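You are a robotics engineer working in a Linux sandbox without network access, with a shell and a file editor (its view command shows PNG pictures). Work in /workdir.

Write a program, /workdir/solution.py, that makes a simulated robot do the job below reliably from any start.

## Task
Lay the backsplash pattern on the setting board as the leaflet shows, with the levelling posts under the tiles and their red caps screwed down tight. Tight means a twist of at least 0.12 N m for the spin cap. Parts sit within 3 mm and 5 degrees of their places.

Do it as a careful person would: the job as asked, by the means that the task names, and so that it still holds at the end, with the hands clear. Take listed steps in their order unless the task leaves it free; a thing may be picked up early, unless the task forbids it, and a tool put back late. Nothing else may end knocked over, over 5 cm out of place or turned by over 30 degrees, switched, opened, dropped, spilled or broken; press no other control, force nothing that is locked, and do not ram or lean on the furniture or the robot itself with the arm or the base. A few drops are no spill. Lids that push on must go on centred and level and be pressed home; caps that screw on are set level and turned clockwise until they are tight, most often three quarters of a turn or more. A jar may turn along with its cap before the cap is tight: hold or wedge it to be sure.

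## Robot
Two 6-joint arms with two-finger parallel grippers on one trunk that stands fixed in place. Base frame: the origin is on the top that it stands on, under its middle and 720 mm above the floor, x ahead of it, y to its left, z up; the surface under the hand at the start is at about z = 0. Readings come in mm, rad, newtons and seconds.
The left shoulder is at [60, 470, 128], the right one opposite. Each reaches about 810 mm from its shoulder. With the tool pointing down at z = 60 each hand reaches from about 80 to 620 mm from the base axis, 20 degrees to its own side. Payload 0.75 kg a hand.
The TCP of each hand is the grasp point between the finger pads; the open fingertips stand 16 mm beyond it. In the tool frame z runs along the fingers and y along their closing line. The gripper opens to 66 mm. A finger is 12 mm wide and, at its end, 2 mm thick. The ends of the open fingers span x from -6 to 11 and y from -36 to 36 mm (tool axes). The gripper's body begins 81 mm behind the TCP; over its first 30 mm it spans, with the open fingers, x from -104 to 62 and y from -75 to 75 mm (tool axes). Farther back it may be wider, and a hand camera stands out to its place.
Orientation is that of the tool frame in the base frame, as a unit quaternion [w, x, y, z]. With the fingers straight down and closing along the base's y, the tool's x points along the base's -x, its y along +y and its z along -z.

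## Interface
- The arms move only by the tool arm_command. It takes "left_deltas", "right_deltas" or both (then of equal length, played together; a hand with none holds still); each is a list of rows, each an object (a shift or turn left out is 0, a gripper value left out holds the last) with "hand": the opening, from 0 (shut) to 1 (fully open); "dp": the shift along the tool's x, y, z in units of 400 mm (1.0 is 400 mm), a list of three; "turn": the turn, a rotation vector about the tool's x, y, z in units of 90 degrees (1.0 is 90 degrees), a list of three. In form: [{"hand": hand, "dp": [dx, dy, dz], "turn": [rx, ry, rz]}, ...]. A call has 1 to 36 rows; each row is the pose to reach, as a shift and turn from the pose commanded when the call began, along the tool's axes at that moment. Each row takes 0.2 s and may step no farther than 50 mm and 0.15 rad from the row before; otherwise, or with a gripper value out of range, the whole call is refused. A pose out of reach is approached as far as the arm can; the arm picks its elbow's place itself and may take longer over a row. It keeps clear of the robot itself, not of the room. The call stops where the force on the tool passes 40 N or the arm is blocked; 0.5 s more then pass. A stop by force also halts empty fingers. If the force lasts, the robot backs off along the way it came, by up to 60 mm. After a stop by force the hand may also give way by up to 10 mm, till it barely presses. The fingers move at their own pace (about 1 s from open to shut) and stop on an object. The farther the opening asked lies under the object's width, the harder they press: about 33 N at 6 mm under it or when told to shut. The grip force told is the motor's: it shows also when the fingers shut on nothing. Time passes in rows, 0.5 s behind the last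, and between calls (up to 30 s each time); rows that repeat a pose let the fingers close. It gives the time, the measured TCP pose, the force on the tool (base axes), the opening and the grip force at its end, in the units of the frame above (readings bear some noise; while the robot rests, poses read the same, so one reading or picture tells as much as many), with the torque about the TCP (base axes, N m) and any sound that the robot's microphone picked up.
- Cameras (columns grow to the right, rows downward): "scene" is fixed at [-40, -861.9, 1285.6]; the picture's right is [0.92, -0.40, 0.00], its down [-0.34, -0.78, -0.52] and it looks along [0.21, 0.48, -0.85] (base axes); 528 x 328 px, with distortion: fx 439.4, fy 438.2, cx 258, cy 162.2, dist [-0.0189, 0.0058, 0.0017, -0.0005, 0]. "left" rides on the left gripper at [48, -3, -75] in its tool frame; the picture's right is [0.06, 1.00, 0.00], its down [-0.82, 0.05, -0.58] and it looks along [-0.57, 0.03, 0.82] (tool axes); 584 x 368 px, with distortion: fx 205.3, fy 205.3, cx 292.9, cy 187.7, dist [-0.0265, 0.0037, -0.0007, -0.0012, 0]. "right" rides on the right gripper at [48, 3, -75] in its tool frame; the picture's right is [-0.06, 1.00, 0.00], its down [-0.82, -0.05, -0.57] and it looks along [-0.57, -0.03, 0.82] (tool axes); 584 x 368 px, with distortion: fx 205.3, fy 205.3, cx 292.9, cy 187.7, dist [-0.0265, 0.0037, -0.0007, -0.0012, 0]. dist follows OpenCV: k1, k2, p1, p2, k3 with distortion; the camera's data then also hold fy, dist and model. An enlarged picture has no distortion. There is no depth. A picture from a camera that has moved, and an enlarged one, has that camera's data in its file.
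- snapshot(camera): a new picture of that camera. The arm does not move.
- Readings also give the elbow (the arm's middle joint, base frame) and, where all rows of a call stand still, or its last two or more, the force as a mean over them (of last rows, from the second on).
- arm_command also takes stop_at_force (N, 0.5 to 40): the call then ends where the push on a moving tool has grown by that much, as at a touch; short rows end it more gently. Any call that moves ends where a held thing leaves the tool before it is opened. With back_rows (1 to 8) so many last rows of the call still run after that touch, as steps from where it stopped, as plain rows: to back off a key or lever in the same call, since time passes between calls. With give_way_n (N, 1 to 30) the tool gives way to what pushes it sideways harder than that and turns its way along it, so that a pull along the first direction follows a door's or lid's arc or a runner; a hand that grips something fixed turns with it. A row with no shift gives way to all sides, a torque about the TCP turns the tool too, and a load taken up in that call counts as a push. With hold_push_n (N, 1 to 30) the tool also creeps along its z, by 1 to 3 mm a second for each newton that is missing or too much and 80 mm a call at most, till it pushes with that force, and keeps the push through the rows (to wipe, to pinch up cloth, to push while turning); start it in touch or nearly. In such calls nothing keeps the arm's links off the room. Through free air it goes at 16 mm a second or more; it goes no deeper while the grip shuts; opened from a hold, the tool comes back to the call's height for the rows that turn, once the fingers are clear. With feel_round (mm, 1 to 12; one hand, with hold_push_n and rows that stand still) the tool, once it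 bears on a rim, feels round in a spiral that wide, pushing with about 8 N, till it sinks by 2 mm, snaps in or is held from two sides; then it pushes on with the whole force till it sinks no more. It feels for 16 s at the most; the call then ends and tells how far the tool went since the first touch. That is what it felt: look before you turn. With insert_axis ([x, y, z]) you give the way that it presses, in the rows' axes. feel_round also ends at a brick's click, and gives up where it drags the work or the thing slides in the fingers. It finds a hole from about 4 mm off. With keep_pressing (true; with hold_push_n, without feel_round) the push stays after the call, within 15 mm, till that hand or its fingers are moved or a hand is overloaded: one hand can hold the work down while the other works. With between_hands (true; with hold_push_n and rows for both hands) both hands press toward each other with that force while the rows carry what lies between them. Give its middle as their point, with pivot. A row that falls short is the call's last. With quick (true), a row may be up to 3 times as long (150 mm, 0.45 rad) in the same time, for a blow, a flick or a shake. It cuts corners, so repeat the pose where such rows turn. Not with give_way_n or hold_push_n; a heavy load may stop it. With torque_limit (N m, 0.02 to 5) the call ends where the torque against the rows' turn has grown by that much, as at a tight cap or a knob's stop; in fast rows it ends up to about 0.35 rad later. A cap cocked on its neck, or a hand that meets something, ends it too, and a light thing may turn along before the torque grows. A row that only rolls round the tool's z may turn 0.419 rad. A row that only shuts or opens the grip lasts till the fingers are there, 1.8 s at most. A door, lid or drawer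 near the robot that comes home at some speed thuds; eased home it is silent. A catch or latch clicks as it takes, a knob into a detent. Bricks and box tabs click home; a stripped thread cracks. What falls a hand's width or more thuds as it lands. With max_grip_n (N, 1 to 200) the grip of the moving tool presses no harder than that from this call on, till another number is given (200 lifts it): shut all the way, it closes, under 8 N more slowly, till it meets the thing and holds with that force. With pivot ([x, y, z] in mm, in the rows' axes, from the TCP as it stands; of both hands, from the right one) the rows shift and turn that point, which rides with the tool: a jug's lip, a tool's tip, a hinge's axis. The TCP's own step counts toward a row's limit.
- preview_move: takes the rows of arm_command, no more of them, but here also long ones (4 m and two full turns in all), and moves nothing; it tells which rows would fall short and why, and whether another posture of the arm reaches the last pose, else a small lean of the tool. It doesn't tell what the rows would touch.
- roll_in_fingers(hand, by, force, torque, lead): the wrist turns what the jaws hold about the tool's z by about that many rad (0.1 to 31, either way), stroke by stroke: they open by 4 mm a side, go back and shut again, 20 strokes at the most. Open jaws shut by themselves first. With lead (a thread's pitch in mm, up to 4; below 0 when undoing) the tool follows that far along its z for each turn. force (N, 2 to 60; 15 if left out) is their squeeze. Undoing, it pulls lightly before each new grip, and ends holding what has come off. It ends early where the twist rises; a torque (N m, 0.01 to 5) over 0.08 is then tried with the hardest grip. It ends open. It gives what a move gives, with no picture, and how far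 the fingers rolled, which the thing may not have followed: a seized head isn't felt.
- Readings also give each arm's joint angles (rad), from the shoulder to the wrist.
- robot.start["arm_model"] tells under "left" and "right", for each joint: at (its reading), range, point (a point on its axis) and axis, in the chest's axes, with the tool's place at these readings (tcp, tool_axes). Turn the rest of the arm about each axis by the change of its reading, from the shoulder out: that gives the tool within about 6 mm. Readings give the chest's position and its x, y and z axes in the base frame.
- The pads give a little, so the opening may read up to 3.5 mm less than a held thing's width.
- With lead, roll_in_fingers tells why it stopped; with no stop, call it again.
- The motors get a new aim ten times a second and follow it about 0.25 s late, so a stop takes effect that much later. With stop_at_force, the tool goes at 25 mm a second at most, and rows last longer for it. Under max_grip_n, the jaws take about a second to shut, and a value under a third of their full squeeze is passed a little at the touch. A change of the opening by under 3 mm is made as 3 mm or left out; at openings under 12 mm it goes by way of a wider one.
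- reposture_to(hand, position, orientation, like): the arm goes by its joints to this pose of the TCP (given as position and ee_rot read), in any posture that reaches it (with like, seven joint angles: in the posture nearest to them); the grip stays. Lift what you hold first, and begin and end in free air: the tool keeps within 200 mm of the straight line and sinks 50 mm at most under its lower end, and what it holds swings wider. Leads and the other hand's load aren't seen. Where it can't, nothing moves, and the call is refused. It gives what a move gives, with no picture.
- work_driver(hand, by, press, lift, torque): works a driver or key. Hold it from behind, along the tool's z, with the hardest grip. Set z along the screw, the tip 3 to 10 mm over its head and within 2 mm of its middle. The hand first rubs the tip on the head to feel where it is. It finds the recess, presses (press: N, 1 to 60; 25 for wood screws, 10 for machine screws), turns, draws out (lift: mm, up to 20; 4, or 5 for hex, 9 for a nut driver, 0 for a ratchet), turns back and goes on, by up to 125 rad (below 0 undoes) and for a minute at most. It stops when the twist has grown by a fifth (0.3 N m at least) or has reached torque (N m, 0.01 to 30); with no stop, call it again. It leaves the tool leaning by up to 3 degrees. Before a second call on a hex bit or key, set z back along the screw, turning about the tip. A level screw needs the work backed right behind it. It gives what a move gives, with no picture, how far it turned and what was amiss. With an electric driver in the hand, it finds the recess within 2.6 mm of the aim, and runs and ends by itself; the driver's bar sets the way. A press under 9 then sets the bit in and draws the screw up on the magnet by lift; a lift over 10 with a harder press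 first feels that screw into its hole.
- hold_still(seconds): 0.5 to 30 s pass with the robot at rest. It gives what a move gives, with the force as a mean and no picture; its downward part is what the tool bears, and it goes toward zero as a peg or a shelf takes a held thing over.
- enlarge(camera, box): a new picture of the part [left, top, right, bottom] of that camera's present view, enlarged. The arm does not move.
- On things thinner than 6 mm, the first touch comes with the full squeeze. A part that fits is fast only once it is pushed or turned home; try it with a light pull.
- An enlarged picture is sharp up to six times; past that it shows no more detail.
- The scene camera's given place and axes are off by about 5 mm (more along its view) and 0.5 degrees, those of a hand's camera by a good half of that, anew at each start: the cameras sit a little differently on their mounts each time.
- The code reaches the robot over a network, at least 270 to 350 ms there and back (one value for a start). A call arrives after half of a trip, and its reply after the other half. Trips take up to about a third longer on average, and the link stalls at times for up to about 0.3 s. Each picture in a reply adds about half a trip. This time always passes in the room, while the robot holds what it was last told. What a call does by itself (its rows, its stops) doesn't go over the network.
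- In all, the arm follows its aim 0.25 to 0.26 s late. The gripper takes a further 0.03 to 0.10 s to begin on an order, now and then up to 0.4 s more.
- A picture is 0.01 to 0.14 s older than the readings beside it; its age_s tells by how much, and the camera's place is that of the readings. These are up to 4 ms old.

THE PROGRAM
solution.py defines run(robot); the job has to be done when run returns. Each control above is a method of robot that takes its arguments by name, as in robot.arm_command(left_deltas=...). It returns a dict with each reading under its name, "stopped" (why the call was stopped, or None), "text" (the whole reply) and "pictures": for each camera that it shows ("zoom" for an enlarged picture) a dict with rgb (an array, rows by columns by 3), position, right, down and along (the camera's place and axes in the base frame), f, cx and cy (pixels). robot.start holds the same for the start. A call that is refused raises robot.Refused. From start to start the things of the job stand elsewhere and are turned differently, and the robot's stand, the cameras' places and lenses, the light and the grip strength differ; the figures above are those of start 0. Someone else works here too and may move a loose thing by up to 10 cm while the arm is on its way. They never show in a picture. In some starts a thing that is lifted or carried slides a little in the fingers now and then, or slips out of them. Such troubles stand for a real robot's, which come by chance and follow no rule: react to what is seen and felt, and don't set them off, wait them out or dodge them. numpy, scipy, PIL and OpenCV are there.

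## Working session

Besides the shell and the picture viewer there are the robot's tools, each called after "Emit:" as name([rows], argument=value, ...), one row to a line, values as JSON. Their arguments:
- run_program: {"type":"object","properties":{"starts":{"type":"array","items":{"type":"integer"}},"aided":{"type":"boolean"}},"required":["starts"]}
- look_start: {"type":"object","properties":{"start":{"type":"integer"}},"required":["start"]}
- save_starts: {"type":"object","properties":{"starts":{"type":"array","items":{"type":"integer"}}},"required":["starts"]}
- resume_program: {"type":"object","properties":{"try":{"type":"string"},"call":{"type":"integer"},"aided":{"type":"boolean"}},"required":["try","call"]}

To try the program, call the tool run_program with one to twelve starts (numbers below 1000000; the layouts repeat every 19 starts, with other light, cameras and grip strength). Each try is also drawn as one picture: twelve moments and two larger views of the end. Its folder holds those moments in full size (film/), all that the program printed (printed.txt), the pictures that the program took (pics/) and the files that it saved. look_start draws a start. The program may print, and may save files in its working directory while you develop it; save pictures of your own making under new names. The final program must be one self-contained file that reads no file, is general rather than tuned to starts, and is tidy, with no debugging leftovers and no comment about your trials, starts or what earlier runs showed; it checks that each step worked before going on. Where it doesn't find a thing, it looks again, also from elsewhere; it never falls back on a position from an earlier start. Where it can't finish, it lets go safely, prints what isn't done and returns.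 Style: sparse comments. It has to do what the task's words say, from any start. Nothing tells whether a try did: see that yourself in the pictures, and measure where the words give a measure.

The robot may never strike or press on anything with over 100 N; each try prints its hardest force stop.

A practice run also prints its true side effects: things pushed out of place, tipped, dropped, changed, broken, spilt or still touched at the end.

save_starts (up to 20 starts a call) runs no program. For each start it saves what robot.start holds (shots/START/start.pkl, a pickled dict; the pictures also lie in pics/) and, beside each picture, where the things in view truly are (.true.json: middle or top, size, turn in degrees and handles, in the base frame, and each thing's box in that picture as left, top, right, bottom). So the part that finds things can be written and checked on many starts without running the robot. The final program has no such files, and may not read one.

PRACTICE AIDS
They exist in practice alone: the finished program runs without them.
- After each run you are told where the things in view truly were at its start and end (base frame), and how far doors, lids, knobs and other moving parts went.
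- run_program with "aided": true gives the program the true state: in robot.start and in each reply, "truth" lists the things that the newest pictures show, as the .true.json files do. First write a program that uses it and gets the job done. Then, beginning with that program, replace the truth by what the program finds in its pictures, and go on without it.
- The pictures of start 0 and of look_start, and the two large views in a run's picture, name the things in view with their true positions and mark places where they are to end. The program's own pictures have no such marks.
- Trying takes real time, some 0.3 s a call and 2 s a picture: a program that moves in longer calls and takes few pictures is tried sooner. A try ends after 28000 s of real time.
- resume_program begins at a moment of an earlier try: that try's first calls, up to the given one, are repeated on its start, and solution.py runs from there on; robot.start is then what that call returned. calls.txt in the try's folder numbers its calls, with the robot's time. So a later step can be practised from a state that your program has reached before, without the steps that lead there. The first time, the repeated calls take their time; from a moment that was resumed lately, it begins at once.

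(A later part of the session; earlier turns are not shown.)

Emit:
run_program(starts=[2,11,12,13,16,17,18,21,31,35,36,37], aided=true)

```text
start 2: the program ran to its end; ended at 2158 s after 985 calls; force stops 0; side effects: none; picture: runs/016_start2/film.png
truly, at the start (base frame, mm): white long tile middle [103.0, 330.0, 6.0], turned 18.0 degrees; green long tile middle [187.0, -350.0, 6.0], turned 159.0 degrees; orange square tile middle [246.0, 139.0, 6.0], turned -101.0 degrees; blue square tile middle [188.0, -175.0, 6.0], turned 20.0 degrees; white long tile middle [523.0, -425.0, 6.0], turned -113.0 degrees; green long tile middle [166.0, 1.0, 6.0], turned -143.0 degrees; green long tile middle [272.0, 375.0, 6.0], turned -107.0 degrees; orange square tile middle [430.0, 326.0, 6.0], turned -80.0 degrees; white long tile middle [282.0, -497.0, 6.0], turned 14.0 degrees; blue pencil trim middle [506.0, 153.0, 10.0], turned -88.0 degrees; blue pencil trim middle [316.0, -379.0, 10.0], turned -74.0 degrees; levelling post middle [440.0, 244.0, 18.0], turned 113.0 degrees; levelling post middle [486.0, -90.0, 18.0], turned 43.0 degrees; levelling post middle [562.0, 228.0, 18.0], turned -103.0 degrees; spin cap middle [270.0, -605.0, 15.0], turned -137.0 degrees; spin cap middle [119.0, -208.0, 15.0], turned -90.0 degrees
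truly, at the end (base frame, mm): white long tile middle [328.0, -73.0, 28.0], turned -91.0 degrees; green long tile middle [328.0, -180.0, 28.0], turned 90.0 degrees; orange square tile middle [382.0, -100.0, 28.0], turned -91.0 degrees; blue square tile middle [329.0, 6.0, 28.0], turned 89.0 degrees; white long tile middle [275.0, -20.0, 28.0], turned -90.0 degrees; green long tile middle [382.0, -21.0, 28.0], turned -91.0 degrees; green long tile middle [275.0, -126.0, 28.0], turned -90.0 degrees; orange square tile middle [275.0, -206.0, 28.0], turned 90.0 degrees; white long tile middle [381.0, -180.0, 28.0], turned 89.0 degrees; blue pencil trim middle [420.0, -166.0, 32.0], turned -90.0 degrees; blue pencil trim middle [420.0, -33.0, 32.0], turned -90.0 degrees; levelling post middle [302.0, -47.0, 37.0], turned 89.0 degrees; spin cap middle [302.0, -47.0, 49.0], turned -55.0 degrees; spin cap middle [302.0, -206.0, 49.0], turned -122.0 degrees; spin cap middle [355.0, -153.0, 49.0], turned 81.0 degrees
real 2860

start 11: the program ran to its end; ended at 1709 s after 825 calls; force stops 0; side effects: none; picture: runs/016_start11/film.png
truly, at the start (base frame, mm): white long tile middle [293.0, 205.0, 6.0], turned 33.0 degrees; green long tile middle [156.0, -221.0, 6.0], turned 165.0 degrees; orange square tile middle [494.0, -29.0, 6.0], turned -167.0 degrees; blue square tile middle [299.0, -394.0, 6.0], turned 90.0 degrees; white long tile middle [523.0, -410.0, 6.0], turned 55.0 degrees; green long tile middle [529.0, 418.0, 6.0], turned 74.0 degrees; green long tile middle [323.0, 529.0, 6.0], turned -92.0 degrees; orange square tile middle [373.0, 348.0, 6.0], turned -3.0 degrees; white long tile middle [200.0, -411.0, 6.0], turned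 -59.0 degrees; blue pencil trim middle [438.0, 249.0, 10.0], turned -29.0 degrees; blue pencil trim middle [271.0, -252.0, 10.0], turned -69.0 degrees; levelling post middle [526.0, -154.0, 18.0], turned 145.0 degrees; levelling post middle [486.0, 84.0, 18.0], turned 138.0 degrees; levelling post middle [505.0, 171.0, 18.0], turned 51.0 degrees; spin cap middle [413.0, -326.0, 15.0], turned 18.0 degrees; spin cap middle [526.0, -258.0, 15.0], turned -2.0 degrees
truly, at the end (base frame, mm): white long tile middle [329.0, 26.0, 28.0], turned -90.0 degrees; green long tile middle [328.0, -79.0, 28.0], turned -90.0 degrees; orange square tile middle [275.0, -107.0, 28.0], turned -180.0 degrees; blue square tile middle [329.0, 106.0, 28.0], turned -179.0 degrees; white long tile middle [382.0, -80.0, 28.0], turned 90.0 degrees; green long tile middle [275.0, -26.0, 28.0], turned -90.0 degrees; green long tile middle [382.0, 79.0, 28.0], turned 90.0 degrees; orange square tile middle [381.0, 0.0, 28.0], turned -90.0 degrees; white long tile middle [276.0, 80.0, 28.0], turned -91.0 degrees; blue pencil trim middle [420.0, 66.0, 32.0], turned -90.0 degrees; blue pencil trim middle [420.0, -66.0, 32.0], turned -90.0 degrees; levelling post middle [302.0, -106.0, 37.0], turned 90.0 degrees; levelling post middle [355.0, -53.0, 37.0], turned 90.0 degrees; spin cap middle [310.0, -86.0, 49.0], turned -38.0 degrees; spin cap middle [526.0, -258.0, 15.0], turned -2.0 degrees; spin cap middle [302.0, 53.0, 49.0], turned -70.0 degrees
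Stopped: a spin cap was lost.
Not done: the spin cap at (-38, -106) on the board, the spin cap at (15, -53) on the board.
real 2284

start 12: the program ran to its end; ended at 1693 s after 821 calls; force stops 0; side effects: none; picture: runs/016_start12/film.png
truly, at the start (base frame, mm): white long tile middle [340.0, 310.0, 6.0], turned -110.0 degrees; green long tile middle [509.0, -327.0, 6.0], turned -86.0 degrees; orange square tile middle [145.0, 147.0, 6.0], turned -3.0 degrees; blue square tile middle [247.0, -299.0, 6.0], turned 52.0 degrees; white long tile middle [158.0, -339.0, 6.0], turned 107.0 degrees; green long tile middle [178.0, 298.0, 6.0], turned -5.0 degrees; green long tile middle [248.0, 427.0, 6.0], turned -105.0 degrees; orange square tile middle [422.0, 556.0, 6.0], turned 55.0 degrees; white long tile middle [356.0, -392.0, 6.0], turned 76.0 degrees; blue pencil trim middle [463.0, 347.0, 10.0], turned 7.0 degrees; blue pencil trim middle [496.0, -168.0, 10.0], turned 65.0 degrees; levelling post middle [468.0, 408.0, 18.0], turned -121.0 degrees; levelling post middle [528.0, 99.0, 18.0], turned 61.0 degrees; levelling post middle [323.0, -88.0, 18.0], turned -76.0 degrees; spin cap middle [410.0, -146.0, 15.0], turned -29.0 degrees; spin cap middle [487.0, 10.0, 15.0], turned -22.0 degrees
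truly, at the end (base frame, mm): white long tile middle [382.0, 21.0, 28.0], turned 90.0 degrees; green long tile middle [329.0, 19.0, 31.0], turned 90.0 degrees; orange square tile middle [382.0, 100.0, 28.0], turned 0.0 degrees; white long tile middle [276.0, 180.0, 28.0], turned -91.0 degrees; green long tile middle [381.0, 179.0, 28.0], turned -90.0 degrees; green long tile middle [275.0, 74.0, 28.0], turned -90.0 degrees; orange square tile middle [275.0, -5.0, 31.0], turned -2.0 degrees; white long tile middle [328.0, 126.0, 28.0], turned -90.0 degrees; blue pencil trim middle [419.0, 166.0, 32.0], turned -90.0 degrees; blue pencil trim middle [420.0, 33.0, 32.0], turned 90.0 degrees; levelling post middle [356.0, 46.0, 37.0], turned 90.0 degrees; levelling post middle [302.0, -6.0, 41.0], turned -99.0 degrees; spin cap middle [302.0, -5.0, 52.0], turned -29.0 degrees; spin cap middle [487.0, 10.0, 15.0], turned -22.0 degrees; spin cap middle [302.0, 153.0, 49.0], turned 15.0 degrees
Stopped: a cap could not be screwed down tight.
Not done: the spin cap at (-38, -106) on the board, the spin cap at (15, -53) on the board.
real 2349

start 13: the program ran to its end; ended at 1741 s after 789 calls; force stops 0; side effects: none; picture: runs/016_start13/film.png
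truly, at the start (base frame, mm): white long tile middle [202.0, 282.0, 6.0], turned 108.0 degrees; green long tile middle [289.0, -205.0, 6.0], turned 149.0 degrees; orange square tile middle [486.0, 238.0, 6.0], turned -168.0 degrees; blue square tile middle [203.0, -494.0, 6.0], turned 9.0 degrees; white long tile middle [341.0, -367.0, 6.0], turned -97.0 degrees; green long tile middle [302.0, 535.0, 6.0], turned -121.0 degrees; green long tile middle [313.0, 206.0, 6.0], turned -76.0 degrees; orange square tile middle [342.0, 353.0, 6.0], turned 119.0 degrees; white long tile middle [120.0, -287.0, 6.0], turned -103.0 degrees; blue pencil trim middle [487.0, 76.0, 10.0], turned -70.0 degrees; blue pencil trim middle [420.0, -295.0, 10.0], turned -106.0 degrees; levelling post middle [409.0, 274.0, 18.0], turned 36.0 degrees; levelling post middle [436.0, -196.0, 18.0], turned -1.0 degrees; levelling post middle [412.0, 202.0, 18.0], turned -134.0 degrees; spin cap middle [517.0, -44.0, 15.0], turned 22.0 degrees; spin cap middle [592.0, -263.0, 15.0], turned -55.0 degrees
truly, at the end (base frame, mm): white long tile middle [329.0, 26.0, 28.0], turned 90.0 degrees; green long tile middle [328.0, -80.0, 28.0], turned -90.0 degrees; orange square tile middle [381.0, -1.0, 28.0], turned 180.0 degrees; blue square tile middle [329.0, 107.0, 28.0], turned -90.0 degrees; white long tile middle [382.0, -79.0, 28.0], turned -90.0 degrees; green long tile middle [275.0, -26.0, 28.0], turned 90.0 degrees; green long tile middle [382.0, 79.0, 28.0], turned -89.0 degrees; orange square tile middle [275.0, -106.0, 28.0], turned -1.0 degrees; white long tile middle [275.0, 80.0, 28.0], turned 90.0 degrees; blue pencil trim middle [420.0, 66.0, 32.0], turned -90.0 degrees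; blue pencil trim middle [420.0, -66.0, 32.0], turned -90.0 degrees; levelling post middle [303.0, 53.0, 37.0], turned -90.0 degrees; levelling post middle [355.0, -53.0, 37.0], turned -91.0 degrees; spin cap middle [355.0, -53.0, 49.0], turned 16.0 degrees; spin cap middle [302.0, -106.0, 49.0], turned -107.0 degrees; spin cap middle [303.0, 53.0, 49.0], turned -111.0 degrees
real 2409

start 16: the program ran to its end; ended at 1090 s after 535 calls; force stops 0; side effects: none; picture: runs/016_start16/film.png
truly, at the start (base frame, mm): white long tile middle [182.0, 191.0, 6.0], turned -33.0 degrees; green long tile middle [156.0, -122.0, 6.0], turned -32.0 degrees; orange square tile middle [353.0, 492.0, 6.0], turned 143.0 degrees; blue square tile middle [535.0, -414.0, 6.0], turned -19.0 degrees; white long tile middle [390.0, -250.0, 6.0], turned -170.0 degrees; green long tile middle [255.0, 326.0, 6.0], turned 40.0 degrees; green long tile middle [180.0, 14.0, 6.0], turned 72.0 degrees; orange square tile middle [616.0, 266.0, 6.0], turned -136.0 degrees; white long tile middle [140.0, -331.0, 6.0], turned -135.0 degrees; blue pencil trim middle [496.0, 190.0, 10.0], turned -161.0 degrees; blue pencil trim middle [530.0, -291.0, 10.0], turned -104.0 degrees; levelling post middle [379.0, 203.0, 18.0], turned 11.0 degrees; levelling post middle [473.0, -99.0, 18.0], turned 73.0 degrees; levelling post middle [499.0, -164.0, 18.0], turned -39.0 degrees; spin cap middle [392.0, -470.0, 15.0], turned 112.0 degrees; spin cap middle [265.0, -394.0, 15.0], turned 164.0 degrees
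truly, at the end (base frame, mm): white long tile middle [328.0, 26.0, 28.0], turned -90.0 degrees; green long tile middle [328.0, -79.0, 28.0], turned -90.0 degrees; orange square tile middle [381.0, 0.0, 28.0], turned 90.0 degrees; blue square tile middle [328.0, 107.0, 28.0], turned 90.0 degrees; white long tile middle [382.0, -79.0, 28.0], turned -90.0 degrees; green long tile middle [255.0, 326.0, 6.0], turned 40.0 degrees; green long tile middle [382.0, 79.0, 28.0], turned 90.0 degrees; orange square tile middle [616.0, 266.0, 6.0], turned -136.0 degrees; white long tile middle [141.0, 5.0, 6.0], turned 90.0 degrees; blue pencil trim middle [420.0, 66.0, 32.0], turned 90.0 degrees; blue pencil trim middle [420.0, -66.0, 32.0], turned -90.0 degrees; levelling post middle [302.0, 53.0, 37.0], turned -91.0 degrees; levelling post middle [355.0, -53.0, 37.0], turned 90.0 degrees; levelling post middle [302.0, -106.0, 37.0], turned -90.0 degrees; spin cap middle [392.0, -470.0, 15.0], turned 112.0 degrees; spin cap middle [265.0, -394.0, 15.0], turned 164.0 degrees
Stopped: a pose is out of reach.
Not done: the white long tile at (-64, 79) on the board, the green long tile at (-64, -26) on the board, the orange square tile at (-64, -106) on the board, the spin cap at (-38, 53) on the board, the spin cap at (-38, -106) on the board, the spin cap at (15, -53) on the board.
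real 1546

start 17: the program ran to its end; ended at 1770 s after 783 calls; force stops 0; side effects: none; picture: runs/016_start17/film.png
truly, at the start (base frame, mm): white long tile middle [580.0, 214.0, 6.0], turned 131.0 degrees; green long tile middle [177.0, -309.0, 6.0], turned -134.0 degrees; orange square tile middle [165.0, -27.0, 6.0], turned 12.0 degrees; blue square tile middle [390.0, -306.0, 6.0], turned 127.0 degrees; white long tile middle [331.0, -415.0, 6.0], turned 6.0 degrees; green long tile middle [315.0, 106.0, 6.0], turned -103.0 degrees; green long tile middle [150.0, 329.0, 6.0], turned 61.0 degrees; orange square tile middle [356.0, 242.0, 6.0], turned -59.0 degrees; white long tile middle [358.0, -547.0, 6.0], turned -92.0 degrees; blue pencil trim middle [487.0, 65.0, 10.0], turned -81.0 degrees; blue pencil trim middle [585.0, -373.0, 10.0], turned 0.0 degrees; levelling post middle [508.0, -249.0, 18.0], turned -164.0 degrees; levelling post middle [290.0, -327.0, 18.0], turned 102.0 degrees; levelling post middle [485.0, -169.0, 18.0], turned 123.0 degrees; spin cap middle [448.0, -419.0, 15.0], turned -2.0 degrees; spin cap middle [519.0, -482.0, 15.0], turned 141.0 degrees
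truly, at the end (base frame, mm): white long tile middle [275.0, -20.0, 28.0], turned -90.0 degrees; green long tile middle [382.0, -20.0, 28.0], turned -90.0 degrees; orange square tile middle [382.0, -100.0, 28.0], turned -1.0 degrees; blue square tile middle [328.0, 6.0, 28.0], turned -180.0 degrees; white long tile middle [382.0, -179.0, 28.0], turned 89.0 degrees; green long tile middle [328.0, -180.0, 28.0], turned -90.0 degrees; green long tile middle [276.0, -126.0, 28.0], turned -90.0 degrees; orange square tile middle [275.0, -206.0, 28.0], turned 180.0 degrees; white long tile middle [329.0, -74.0, 28.0], turned 90.0 degrees; blue pencil trim middle [420.0, -166.0, 32.0], turned -90.0 degrees; blue pencil trim middle [420.0, -33.0, 32.0], turned 90.0 degrees; levelling post middle [355.0, -154.0, 37.0], turned 89.0 degrees; levelling post middle [302.0, -205.0, 37.0], turned 90.0 degrees; spin cap middle [302.0, -205.0, 49.0], turned 35.0 degrees; spin cap middle [302.0, -47.0, 49.0], turned -161.0 degrees; spin cap middle [355.0, -154.0, 49.0], turned -77.0 degrees
real 2449

start 18: the program ran to its end; ended at 1845 s after 844 calls; force stops 0; side effects: none; picture: runs/016_start18/film.png
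truly, at the start (base frame, mm): white long tile middle [210.0, 190.0, 6.0], turned -175.0 degrees; green long tile middle [158.0, -163.0, 6.0], turned 133.0 degrees; orange square tile middle [508.0, 401.0, 6.0], turned 39.0 degrees; blue square tile middle [639.0, -274.0, 6.0], turned -115.0 degrees; white long tile middle [144.0, -301.0, 6.0], turned 8.0 degrees; green long tile middle [230.0, 281.0, 6.0], turned 26.0 degrees; green long tile middle [229.0, 434.0, 6.0], turned -56.0 degrees; orange square tile middle [374.0, 303.0, 6.0], turned 153.0 degrees; white long tile middle [385.0, -509.0, 6.0], turned 66.0 degrees; blue pencil trim middle [590.0, 302.0, 10.0], turned -156.0 degrees; blue pencil trim middle [267.0, -347.0, 10.0], turned -117.0 degrees; levelling post middle [329.0, -183.0, 18.0], turned 151.0 degrees; levelling post middle [186.0, 20.0, 18.0], turned 120.0 degrees; levelling post middle [471.0, 8.0, 18.0], turned 112.0 degrees; spin cap middle [436.0, -236.0, 15.0], turned 90.0 degrees; spin cap middle [363.0, -367.0, 15.0], turned -139.0 degrees
truly, at the end (base frame, mm): white long tile middle [328.0, 26.0, 28.0], turned 90.0 degrees; green long tile middle [328.0, -80.0, 28.0], turned -90.0 degrees; orange square tile middle [275.0, -106.0, 28.0], turned -91.0 degrees; blue square tile middle [329.0, 107.0, 28.0], turned -90.0 degrees; white long tile middle [275.0, 80.0, 28.0], turned -90.0 degrees; green long tile middle [382.0, 80.0, 28.0], turned -90.0 degrees; green long tile middle [275.0, -26.0, 28.0], turned 90.0 degrees; orange square tile middle [381.0, 0.0, 28.0], turned 90.0 degrees; white long tile middle [382.0, -79.0, 28.0], turned 90.0 degrees; blue pencil trim middle [420.0, 67.0, 32.0], turned -90.0 degrees;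 blue pencil trim middle [420.0, -66.0, 32.0], turned -90.0 degrees; levelling post middle [302.0, -105.0, 37.0], turned -90.0 degrees; levelling post middle [303.0, 53.0, 37.0], turned 89.0 degrees; levelling post middle [355.0, -53.0, 37.0], turned 88.0 degrees; spin cap middle [355.0, -53.0, 49.0], turned 106.0 degrees; spin cap middle [302.0, -105.0, 49.0], turned -98.0 degrees
real 2489

start 21: the program ran to its end; ended at 2331 s after 1067 calls; force stops 1, the hardest at 44 N; side effects: none; picture: runs/016_start21/film.png
truly, at the start (base frame, mm): white long tile middle [103.0, 330.0, 6.0], turned 18.0 degrees; green long tile middle [187.0, -350.0, 6.0], turned 159.0 degrees; orange square tile middle [246.0, 139.0, 6.0], turned -101.0 degrees; blue square tile middle [188.0, -175.0, 6.0], turned 20.0 degrees; white long tile middle [523.0, -425.0, 6.0], turned -113.0 degrees; green long tile middle [166.0, 1.0, 6.0], turned -143.0 degrees; green long tile middle [272.0, 375.0, 6.0], turned -107.0 degrees; orange square tile middle [430.0, 326.0, 6.0], turned -80.0 degrees; white long tile middle [282.0, -497.0, 6.0], turned 14.0 degrees; blue pencil trim middle [506.0, 153.0, 10.0], turned -88.0 degrees; blue pencil trim middle [316.0, -379.0, 10.0], turned -74.0 degrees; levelling post middle [440.0, 244.0, 18.0], turned 113.0 degrees; levelling post middle [486.0, -90.0, 18.0], turned 43.0 degrees; levelling post middle [562.0, 228.0, 18.0], turned -103.0 degrees; spin cap middle [270.0, -605.0, 15.0], turned -137.0 degrees; spin cap middle [119.0, -208.0, 15.0], turned -90.0 degrees
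truly, at the end (base frame, mm): white long tile middle [275.0, -21.0, 28.0], turned -90.0 degrees; green long tile middle [328.0, -179.0, 28.0], turned -89.0 degrees; orange square tile middle [382.0, -100.0, 28.0], turned 90.0 degrees; blue square tile middle [329.0, 6.0, 28.0], turned 91.0 degrees; white long tile middle [328.0, -74.0, 28.0], turned -90.0 degrees; green long tile middle [382.0, -20.0, 28.0], turned -90.0 degrees; green long tile middle [275.0, -126.0, 28.0], turned -90.0 degrees; orange square tile middle [275.0, -206.0, 28.0], turned 90.0 degrees; white long tile middle [382.0, -180.0, 28.0], turned 90.0 degrees; blue pencil trim middle [420.0, -166.0, 32.0], turned -90.0 degrees; blue pencil trim middle [420.0, -33.0, 32.0], turned -90.0 degrees; spin cap middle [303.0, -48.0, 49.0], turned -54.0 degrees; spin cap middle [302.0, -205.0, 49.0], turned -123.0 degrees; spin cap middle [355.0, -153.0, 49.0], turned 79.0 degrees
real 3058

start 31: the program ran to its end; ended at 1864 s after 898 calls; force stops 0; side effects: none; picture: runs/016_start31/film.png
truly, at the start (base frame, mm): white long tile middle [340.0, 310.0, 6.0], turned -110.0 degrees; green long tile middle [509.0, -327.0, 6.0], turned -86.0 degrees; orange square tile middle [145.0, 147.0, 6.0], turned -3.0 degrees; white long tile middle [158.0, -339.0, 6.0], turned 107.0 degrees; green long tile middle [178.0, 298.0, 6.0], turned -5.0 degrees; green long tile middle [248.0, 427.0, 6.0], turned -105.0 degrees; orange square tile middle [422.0, 556.0, 6.0], turned 55.0 degrees; white long tile middle [356.0, -392.0, 6.0], turned 76.0 degrees; blue pencil trim middle [463.0, 347.0, 10.0], turned 7.0 degrees; blue pencil trim middle [496.0, -168.0, 10.0],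 turned 65.0 degrees; levelling post middle [468.0, 408.0, 18.0], turned -121.0 degrees; levelling post middle [528.0, 99.0, 18.0], turned 61.0 degrees; levelling post middle [323.0, -88.0, 18.0], turned -76.0 degrees; spin cap middle [410.0, -146.0, 15.0], turned -29.0 degrees; spin cap middle [487.0, 10.0, 15.0], turned -22.0 degrees; spin cap middle [508.0, 170.0, 15.0], turned 27.0 degrees
truly, at the end (base frame, mm): white long tile middle [382.0, 21.0, 28.0], turned -90.0 degrees; green long tile middle [328.0, 20.0, 28.0], turned -90.0 degrees; orange square tile middle [381.0, 100.0, 28.0], turned 0.0 degrees; blue square tile middle [329.0, 206.0, 28.0], turned 91.0 degrees; white long tile middle [275.0, 179.0, 28.0], turned -90.0 degrees; green long tile middle [382.0, 179.0, 28.0], turned -90.0 degrees; green long tile middle [275.0, 74.0, 28.0], turned -90.0 degrees; orange square tile middle [275.0, -6.0, 28.0], turned 0.0 degrees; white long tile middle [328.0, 126.0, 28.0], turned 90.0 degrees; blue pencil trim middle [420.0, 166.0, 32.0], turned -90.0 degrees; blue pencil trim middle [420.0, 33.0, 32.0], turned 90.0 degrees; levelling post middle [303.0, 153.0, 37.0], turned 89.0 degrees; levelling post middle [302.0, -6.0, 37.0], turned -92.0 degrees; spin cap middle [302.0, -6.0, 49.0], turned -11.0 degrees; spin cap middle [356.0, 46.0, 49.0], turned -54.0 degrees; spin cap middle [303.0, 153.0, 49.0], turned 19.0 degrees
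real 2564

start 35: the program ran to its end; ended at 1008 s after 508 calls; force stops 0; side effects: none; picture: runs/016_start35/film.png
truly, at the start (base frame, mm): white long tile middle [182.0, 191.0, 6.0], turned -33.0 degrees; green long tile middle [156.0, -122.0, 6.0], turned -32.0 degrees; orange square tile middle [353.0, 492.0, 6.0], turned 143.0 degrees; blue square tile middle [535.0, -414.0, 6.0], turned -19.0 degrees; white long tile middle [390.0, -250.0, 6.0], turned -170.0 degrees; green long tile middle [255.0, 326.0, 6.0], turned 40.0 degrees; green long tile middle [180.0, 14.0, 6.0], turned 72.0 degrees; orange square tile middle [616.0, 266.0, 6.0], turned -136.0 degrees; white long tile middle [140.0, -331.0, 6.0], turned -135.0 degrees; blue pencil trim middle [496.0, 190.0, 10.0], turned -161.0 degrees; blue pencil trim middle [530.0, -291.0, 10.0], turned -104.0 degrees; levelling post middle [379.0, 203.0, 18.0], turned 11.0 degrees; levelling post middle [473.0, -99.0, 18.0], turned 73.0 degrees; levelling post middle [499.0, -164.0, 18.0], turned -39.0 degrees; spin cap middle [392.0, -470.0, 15.0], turned 112.0 degrees; spin cap middle [265.0, -394.0, 15.0], turned 164.0 degrees
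truly, at the end (base frame, mm): white long tile middle [328.0, 27.0, 28.0], turned 90.0 degrees; green long tile middle [328.0, -80.0, 28.0], turned -90.0 degrees; orange square tile middle [381.0, 0.0, 28.0], turned 90.0 degrees; blue square tile middle [328.0, 107.0, 28.0], turned 90.0 degrees; white long tile middle [382.0, -80.0, 28.0], turned -90.0 degrees; green long tile middle [255.0, 326.0, 6.0], turned 40.0 degrees; green long tile middle [382.0, 79.0, 28.0], turned 90.0 degrees; orange square tile middle [616.0, 266.0, 6.0], turned -136.0 degrees; white long tile middle [276.0, 80.0, 28.0], turned 90.0 degrees; blue pencil trim middle [420.0, 66.0, 32.0], turned 90.0 degrees; blue pencil trim middle [420.0, -66.0, 32.0], turned -90.0 degrees; levelling post middle [302.0, 53.0, 37.0], turned -90.0 degrees; levelling post middle [301.0, -106.0, 37.0], turned 90.0 degrees; spin cap middle [392.0, -470.0, 15.0], turned 112.0 degrees; spin cap middle [265.0, -394.0, 15.0], turned 164.0 degrees; spin cap middle [454.0, 353.0, 15.0], turned 117.0 degrees
Stopped: a pose is out of reach.
Not done: the white long tile at (-64, 79) on the board, the green long tile at (-64, -26) on the board, the orange square tile at (-64, -106) on the board, the spin cap at (-38, 53) on the board, the spin cap at (-38, -106) on the board, the spin cap at (15, -53) on the board.
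real 1477

start 36: the program ran to its end; ended at 1837 s after 851 calls; force stops 0; side effects: none; picture: runs/016_start36/film.png
truly, at the start (base frame, mm): white long tile middle [580.0, 214.0, 6.0], turned 131.0 degrees; green long tile middle [177.0, -309.0, 6.0], turned -134.0 degrees; orange square tile middle [165.0, -27.0, 6.0], turned 12.0 degrees; blue square tile middle [390.0, -306.0, 6.0], turned 127.0 degrees; white long tile middle [331.0, -415.0, 6.0], turned 6.0 degrees; green long tile middle [315.0, 106.0, 6.0], turned -103.0 degrees; green long tile middle [150.0, 329.0, 6.0], turned 61.0 degrees; orange square tile middle [356.0, 242.0, 6.0], turned -59.0 degrees; white long tile middle [358.0, -547.0, 6.0], turned -92.0 degrees; blue pencil trim middle [487.0, 65.0, 10.0], turned -81.0 degrees; blue pencil trim middle [585.0, -373.0, 10.0], turned 0.0 degrees; levelling post middle [508.0, -249.0, 18.0], turned -164.0 degrees; levelling post middle [290.0, -327.0, 18.0], turned 102.0 degrees; levelling post middle [485.0, -169.0, 18.0], turned 123.0 degrees; spin cap middle [448.0, -419.0, 15.0], turned -2.0 degrees; spin cap middle [519.0, -482.0, 15.0], turned 141.0 degrees
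truly, at the end (base frame, mm): white long tile middle [275.0, -20.0, 28.0], turned -91.0 degrees; green long tile middle [382.0, -20.0, 28.0], turned -90.0 degrees; orange square tile middle [382.0, -100.0, 28.0], turned -1.0 degrees; blue square tile middle [329.0, 6.0, 28.0], turned -180.0 degrees; white long tile middle [382.0, -179.0, 28.0], turned 90.0 degrees; green long tile middle [328.0, -179.0, 28.0], turned -90.0 degrees; green long tile middle [275.0, -126.0, 28.0], turned -90.0 degrees; orange square tile middle [275.0, -206.0, 28.0], turned -180.0 degrees; white long tile middle [328.0, -74.0, 28.0], turned 90.0 degrees; blue pencil trim middle [420.0, -166.0, 32.0], turned -90.0 degrees; blue pencil trim middle [420.0, -33.0, 32.0], turned 90.0 degrees; levelling post middle [355.0, -153.0, 37.0], turned 87.0 degrees; levelling post middle [302.0, -205.0, 37.0], turned 90.0 degrees; spin cap middle [302.0, -205.0, 49.0], turned 37.0 degrees; spin cap middle [302.0, -47.0, 49.0], turned -166.0 degrees; spin cap middle [355.0, -153.0, 49.0], turned -82.0 degrees
real 2506

start 37: the program ran to its end; ended at 1660 s after 775 calls; force stops 0; side effects: none; picture: runs/016_start37/film.png
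truly, at the start (base frame, mm): white long tile middle [210.0, 190.0, 6.0], turned -175.0 degrees; green long tile middle [158.0, -163.0, 6.0], turned 133.0 degrees; orange square tile middle [508.0, 401.0, 6.0], turned 39.0 degrees; blue square tile middle [639.0, -274.0, 6.0], turned -115.0 degrees; white long tile middle [144.0, -301.0, 6.0], turned 8.0 degrees; green long tile middle [230.0, 281.0, 6.0], turned 26.0 degrees; green long tile middle [229.0, 434.0, 6.0], turned -56.0 degrees; orange square tile middle [374.0, 303.0, 6.0], turned 153.0 degrees; white long tile middle [385.0, -509.0, 6.0], turned 66.0 degrees; blue pencil trim middle [590.0, 302.0, 10.0], turned -156.0 degrees; blue pencil trim middle [267.0, -347.0, 10.0], turned -117.0 degrees; levelling post middle [329.0, -183.0, 18.0], turned 151.0 degrees; levelling post middle [186.0, 20.0, 18.0], turned 120.0 degrees; spin cap middle [436.0, -236.0, 15.0], turned 90.0 degrees; spin cap middle [363.0, -367.0, 15.0], turned -139.0 degrees; spin cap middle [421.0, 180.0, 15.0], turned -99.0 degrees
truly, at the end (base frame, mm): white long tile middle [328.0, 26.0, 28.0], turned 90.0 degrees; green long tile middle [328.0, -80.0, 28.0], turned 90.0 degrees; orange square tile middle [275.0, -106.0, 28.0], turned -90.0 degrees; blue square tile middle [329.0, 106.0, 28.0], turned -89.0 degrees; white long tile middle [275.0, 79.0, 28.0], turned -90.0 degrees; green long tile middle [382.0, 80.0, 28.0], turned -89.0 degrees; green long tile middle [275.0, -26.0, 28.0], turned 90.0 degrees; orange square tile middle [381.0, 0.0, 28.0], turned 90.0 degrees; white long tile middle [382.0, -79.0, 28.0], turned 89.0 degrees; blue pencil trim middle [424.0, 66.0, 34.0], turned -91.0 degrees; blue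 pencil trim middle [420.0, -67.0, 32.0], turned -90.0 degrees; levelling post middle [302.0, -106.0, 37.0], turned -91.0 degrees; levelling post middle [303.0, 53.0, 37.0], turned 90.0 degrees; spin cap middle [355.0, -53.0, 49.0], turned 106.0 degrees; spin cap middle [302.0, -106.0, 49.0], turned -93.0 degrees; spin cap middle [303.0, 53.0, 49.0], turned -129.0 degrees
real 2289
```

```bash
cd /workdir && python3 dev/odd.py 016 11 12 16 35 37
```

```text
===== 11 layout 11
stock None 16 [('po', 523, -159, 0.52), ('po', 506, 163, 0.4
[2 call 141] 222 post [ 523 -159] right (0, 0.0) 0 14 7.0 8 0.5 to [ 299 -109] True
stock None 15 [('po', 488, 81, 0.23), ('tr', 439, 243, 0.78)
[2 call 141] 366 post [488  81] left (0, 0.24) 0 14 7.0 8 1.2 to [353 -57] True
 inspect share 0.75 [-0.29 4.41 0.02 -0.01 0. -8.33]
 in hand share 0.76 [ 0.82 0. 1.93 0.03 -6.12 0.01] 2.8
 post miss 5 [0.05 1.46 1.35]
 post down [ 0.14 1.05 -2.79 0.1 0.32 0.29]
 post down [-0.2 0.3 -1.66 0.41 0.21 -0.01]
[3 call 238] 469 trim [439 243] left (-20, 0.0) 0 14 7.0 8 0.0 to [419  61] True
 inspect share 0.01 [ 0.34 -0.03 -0. -0. -0. 0.3 ]
stock [439.33 243.87] 14 [('tr', 267, -255, 0.73), ('tr', 53
[3 call 238] 499 trim [536 261] left (-20, 0.12) 0 14 7.0 8 0.4 to [419  61] True
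 in hand share 0.65 [ 4.16 0.03 -2.13 -0.01 0.19 0.14] 17.1
 search 9 2 share 0.63 [-2.8 0.31 2.01 0.26 2.39 -0.51] z 24.0
 sits False
[3 call 238] 561 trim [419  64] left (-20, 0.0) 0 14 7.0 8 0.1 to [419  61] True
 inspect share 0.66 [ 0.01 -0.16 -0.03 0. 0. -0.14]
[7 call 405] 796 white [ 517 -415] right (-8, 0.0) 0 14 7.0 8 0.1 to [379 -83] True
 tile miss [-1.58 -1.06 -0.93]
[8 call 443] 907 blue [134 -12] left (0, 0.0) 0 14 7.0 8 0.0 to [328 102] True
 search 9 2 share 0.68 [-0.79 -0.33 0.21 0.01 0.01 -0.02] z 22.2
[11 call 546] 1081 white [ 194 -414] right (-42, 0.6) 0 14 7.0 8 11.5 to [134  12] False
[15 call 742] 1531 cap [ 408 -330] right ((-2.7), 0.0) 0 14 7.0 8 0.0 to [ 299 -109] True
 cap down [-1.27 -1.23 -9.49 -0.38 0.1 0.41]
 search 9 2 share 0.20 [ 3.33 4.57 -0.26 -0.04 0.07 -0. ] z 33.7
 search 55 3 share 0.19 [ 22.28 4.75 -21.21 -0.23 -0.4 0. ] z 34.0
 search 90 3 share 0.20 [ 23.54 7.62 -21.37 -0.24 -0.53 0. ] z 33.8
stock None 1 [('ca', 522, -263, 0.82)]
Traceback (most recent call last):
 File "solution.py", line 1768, in run
 job.lay_pattern()
 ~~~~~~~~~~~~~~~^^
 File "solution.py", line 1746, in lay_pattern
 self.advance(number)
 ~~~~~~~~~~~~^^^^^^^^
 File "solution.py", line 1727, in advance
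 self.fetch(kind, place)
 ~~~~~~~~~~^^^^^^^^^^^^^
 File "solution.py", line 1696, in fetch
 (self.lay if direct else self.set_down)(take.arm, give.pose)
 ~~~~~~~~~~~~~~~~~~~~~~~~~~~~~~~~~~~~~~~^^^^^^^^^^^^^^^^^^^^^
 File "solution.py", line 1573, in lay
 self.check(arm, part, place)
 ~~~~~~~~~~^^^^^^^^^^^^^^^^^^
 File "solution.py", line 1580, in check
 self.find_again(arm, part, guess, place)
 ~~~~~~~~~~~~~~~^^^^^^^^^^^^^^^^^^^^^^^^^
 File "solution.py", line 1442, in find_again
 raise Trouble('a %s was lost' % part.shape.name)
<run_path>.Trouble: a spin cap was lost
picks 20 end 15 call 742
===== 12 layout 12
[2 call 133] 261 post [523 103] left (0, 0.0) 0.15 19 7.0 8 7.6 to [182  84] False
[2 call 133] 307 post [182  82] left (0, 0.0) 0 14 7.0 8 0.0 to [352  50] True
 post down [-0.92 0.73 -2.54 0.18 0.37 0.17]
 post down [-1.36 0.92 -2.93 0.21 0.18 -0.06]
 post down [-0.74 0.69 -2.5 0.12 0.36 0.04]
[7 call 326] 611 white [335 312] left (-8, 0.0) 0 14 7.0 8 0.1 to [378  23] True
 SLIP [391.58 167.35 67.21] [-56.14 145.43 -0.56] ['stopped in row 18 (left hand): the held thing left the tool; the commanded pose is now the measured one']
 search 55 3 share 0.93 [ -1.29 6.08 3.88 1.66 -7.54 -20.42] z 37.5
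[10 call 474] 925 green [ 508 -322] right (-8, 0.0) 0 14 7.0 8 0.1 to [325  23] True
 BLOCKED the fingers have no room at the place
[10 call 474] 972 green [ 508 -321] right (-8, 0.0) 0 14 7.0 8 0.3 to [325  23] True
 tile miss [1.33 2.62 1.56]
[14 call 643] 1254 cap [504 174] left ((-2.7), 0.0) 0 14 7.0 8 0.0 to [298 155] True
 gripped 23.4
[15 call 717] 1432 cap [ 409 -142] right ((-2.7), 0.0) 0 14 7.0 8 0.0 to [299  -3] True
 gripped 23.4
 cap down [-1.04 -0.84 -9.37 -0.27 0.07 0.21]
Traceback (most recent call last):
 File "solution.py", line 1768, in run
 job.lay_pattern()
 ~~~~~~~~~~~~~~~^^
 File "solution.py", line 1746, in lay_pattern
 self.advance(number)
 ~~~~~~~~~~~~^^^^^^^^
 File "solution.py", line 1728, in advance
 elif part.shape is not CAP or self.tighten(part, place):
 ~~~~~~~~~~~~^^^^^^^^^^^^^
 File "solution.py", line 1683, in tighten
 raise Trouble('a cap could not be screwed down tight')
<run_path>.Trouble: a cap could not be screwed down tight
picks 22 end 15 call 717
===== 16 layout 16
calibrated right 7 [-0. 0.01 0.33 4.63 -2.72 -1.21] [336.27 10.77 18.91]
[2 call 149] 299 post [469 -92] right (0, 0.0) 0 14 7.0 2 2.0 to [350 -48] True
 post miss 5 [-0.79 -0.39 0.62]
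[3 call 188] 368 trim [489 195] left (-20, 0.0) 0 14 7.0 8 0.1 to [413  71] True
 inspect share 0.19 [ 1.71 1.02 0.04 -0. -0. -3.41]
stock [489.85 195.83] 14 [('tr', 420, 210, 0.87), ('tr', 527
[5 call 254] 512 green [175  17] left (-8, 0.0) 0 14 7.0 8 0.0 to [375  84] True
 in hand share 0.79 [-1.1 -0.02 -3.4 -0.02 2.98 -0.04] 47.3
[6 call 287] 580 orange [343 497] left (0, 0.12) 0 14 7.0 8 0.5 to [376   5] True
 SLIP [342.55 495.3 47.93] [ -2.13 0.12 -38.54] ['stopped in row 6 (left hand): the held thing left the tool; the commanded pose is now the measured one']
 search 55 3 share 0.88 [-0.24 -1.07 -0.68 -0.28 -0.18 -0.98] z -0.7
[6 call 287] 618 orange [340 494] left (0, 0.12) 0 14 7.0 8 0.5 to [376   5] True
 tile miss [ 1.25 -1.4 -0.02]
[8 call 363] 788 blue [133 -12] left (0, 0.0) 0 14 7.0 8 0.0 to [322 110] True
 tile down [-0.72 2.08 -3. 0.58 0.14 -0.29]
[11 call 499] 1002 white [ 138 -328] right (-8, -0.24) 0 14 7.0 8 1.2 to [269  83] True
 in hand share 0.95 [ 2.14 0.12 1.3 0.02 -14.54 0.02] 47.3
 BLOCKED the fingers have no room at the place
[11 call 499] 1046 white [ 139 -327] right (-8, 0.24) 0 14 7.0 8 2.6 to [134  12] False
 in hand share 0.66 [-1.23 0.15 -5.05 -0.03 18.2 0.05] 47.3
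 in hand share 1.00 [-2.76 -0.05 1.02 -0.09 2.47 0.13] 47.3
 BLOCKED a pose is out of reach
Traceback (most recent call last):
 File "solution.py", line 1696, in fetch
 (self.lay if direct else self.set_down)(take.arm, give.pose)
 ~~~~~~~~~~~~~~~~~~~~~~~~~~~~~~~~~~~~~~~^^^^^^^^^^^^^^^^^^^^^
 File "solution.py", line 1556, in set_down
 arm.move(raised(spot, 16) @ inv(part.held), 12)
 ~~~~~~~~^^^^^^^^^^^^^^^^^^^^^^^^^^^^^^^^^^^^^^^
 File "solution.py", line 222, in move
 raise Blocked('a pose is out of reach')
<run_path>.Blocked: a pose is out of reach
During handling of the above exception, another exception occurred:
Traceback (most recent call last):
 File "solution.py", line 1768, in run
 job.lay_pattern()
 ~~~~~~~~~~~~~~~^^
 File "solution.py", line 1746, in lay_pattern
 self.advance(number)
 ~~~~~~~~~~~~^^^^^^^^
 File "solution.py", line 1727, in advance
 self.fetch(kind, place)
 ~~~~~~~~~~^^^^^^^^^^^^^
 File "solution.py", line 1701, in fetch
 self.set_down(take.arm, part.pose)
 ~~~~~~~~~~~~~^^^^^^^^^^^^^^^^^^^^^
 File "solution.py", line 1555, in set_down
 self.carry(arm, spot)
 ~~~~~~~~~~^^^^^^^^^^^
 File "solution.py", line 1542, in carry
 self.travel(arm, within_reach(arm, raised(T, HOVER) @ inv(arm.load.held), 0.25), speed=26)
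 ~~~~~~~~~~~^^^^^^^^^^^^^^^^^^^^^^^^^^^^^^^^^^^^^^^^^^^^^^^^^^^^^^^^^^^^^^^^^^^^^^^^^^^^^^^
 File "solution.py", line 1321, in travel
 self.go(arm, goal, **options)
 ~~~~~~~^^^^^^^^^^^^^^^^^^^^^^
 File "solution.py", line 1302, in go
 done = all(arm.move(T, **options) for T in route(arm, goal, self.terrain(), least))
 ~~~~~^^^^^^^^^^^^^^^^^^^^^^^^^^^^^^^^^^
 File "solution.py", line 1214, in route
 raise Blocked('a pose is out of reach')
<run_path>.Blocked: a pose is out of reach
picks 16 end 11 call 499
===== 35 layout 16
[0 call 74] 146 post [372 207] left (0, 0.0) 0 14 7.0 8 0.1 to [296  57] True
 post down [-0.91 1.04 -2.48 0.14 0.39 0.21]
[4 call 212] 415 trim [ 527 -285] right (-20, 0.0) 0 14 7.0 8 0.1 to [414 -60] True
 inspect share 0.10 [ 0.96 3.46 0.01 -0. -0. 3.26]
stock [ 527.3 -285.07] 13 [('tr', 520, -186, 0.71), ('gr', 
[9 call 396] 783 white [175 192] left (-8, 0.0) 0 14 7.0 8 0.0 to [322  31] True
 tile miss [1.59 1.26 1.19]
[10 call 427] 842 green [ 152 -120] right (-8, 0.0) 0 14 7.0 8 0.1 to [324 -74] True
 tile down [-0.14 -1.89 -2.58 -0.44 0.32 -0.63]
[11 call 472] 922 white [ 138 -328] right (-8, -0.24) 0 14 7.0 8 1.2 to [269  83] True
 in hand share 0.92 [ 2.56 -0.01 1.82 0.07 -14.68 -0.32] 47.4
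 BLOCKED the fingers have no room at the place
[11 call 472] 965 white [ 138 -329] right (0, 0.24) 0 14 7.0 8 3.3 to [269  83] True
 in hand share 0.95 [-1.85 0.02 -0.75 0.01 13.6 -0.17] 47.4
 BLOCKED the fingers have no room at the place
Traceback (most recent call last):
 File "solution.py", line 1696, in fetch
 (self.lay if direct else self.set_down)(take.arm, give.pose)
 ~~~~~~~~~~~~~~~~~~~~~~~~~~~~~~~~~~~~~~~^^^^^^^^^^^^^^^^^^^^^
 File "solution.py", line 1570, in lay
 raise Blocked('the fingers have no room at the place')
<run_path>.Blocked: the fingers have no room at the place
During handling of the above exception, another exception occurred:
Traceback (most recent call last):
 File "solution.py", line 1768, in run
 job.lay_pattern()
 ~~~~~~~~~~~~~~~^^
 File "solution.py", line 1746, in lay_pattern
 self.advance(number)
 ~~~~~~~~~~~~^^^^^^^^
 File "solution.py", line 1727, in advance
 self.fetch(kind, place)
 ~~~~~~~~~~^^^^^^^^^^^^^
 File "solution.py", line 1701, in fetch
 self.set_down(take.arm, part.pose)
 ~~~~~~~~~~~~~^^^^^^^^^^^^^^^^^^^^^
 File "solution.py", line 1555, in set_down
 self.carry(arm, spot)
 ~~~~~~~~~~^^^^^^^^^^^
 File "solution.py", line 1542, in carry
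 self.travel(arm, within_reach(arm, raised(T, HOVER) @ inv(arm.load.held), 0.25), speed=26)
 ~~~~~~~~~~~^^^^^^^^^^^^^^^^^^^^^^^^^^^^^^^^^^^^^^^^^^^^^^^^^^^^^^^^^^^^^^^^^^^^^^^^^^^^^^^
 File "solution.py", line 1321, in travel
 self.go(arm, goal, **options)
 ~~~~~~~^^^^^^^^^^^^^^^^^^^^^^
 File "solution.py", line 1302, in go
 done = all(arm.move(T, **options) for T in route(arm, goal, self.terrain(), least))
 ~~~~~^^^^^^^^^^^^^^^^^^^^^^^^^^^^^^^^^^
 File "solution.py", line 1214, in route
 raise Blocked('a pose is out of reach')
<run_path>.Blocked: a pose is out of reach
picks 15 end 11 call 472
===== 37 layout 18
[2 call 136] 275 post [469  13] left (0, 0.24) 0 8 4.0 2 4.8 to [353 -48] True
 in hand share 0.63 [ 0.96 0.08 0.56 -0.05 0.41 0.03] 2.9
[3 call 175] 349 trim [583 309] left (-20, 0.0) 0 14 7.0 8 0.8 to [417  71] True
 in hand share 0.73 [ 0.53 0.13 -3.79 -0.03 -2.58 0.01] 17.3
 in hand share 0.71 [ 0.63 -0.06 -3.45 0.01 -3.11 -0.03] 17.3
 tile miss [-1.31 1.01 -0.51]
 search 9 2 share 0.57 [ 0.47 1.14 1.06 -0.2 -0.6 -0.4 ] z 23.1
[6 call 268] 528 orange [370 308] left (0, 0.0) 0 14 7.0 8 0.0 to [379   5] True
 search 9 2 share 0.63 [-0.2 -0.11 -0.1 0.29 0.58 -0.07] z 21.9
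[8 call 331] 648 blue [ 639 -266] right (0, -0.36) 0 14 7.0 8 2.6 to [325 110] True
 in hand share 0.96 [ 0.18 0.11 -2.75 -0.02 -0.28 0.03] 47.2
[11 call 432] 846 white [ 145 -298] right (-8, -0.12) 0 14 7.0 8 0.5 to [273  83] True
 tile miss [-0.95 -1.34 -3.75]
[15 call 626] 1272 cap [ 365 -362] right ((-2.7), 0.0) 0 14 7.0 8 0.0 to [ 301 -101] True
 gripped 23.2
 cap down [-1.44 -1.35 -9.03 -0.33 0.07 0.17]
picks 18 end 16 call 704
```

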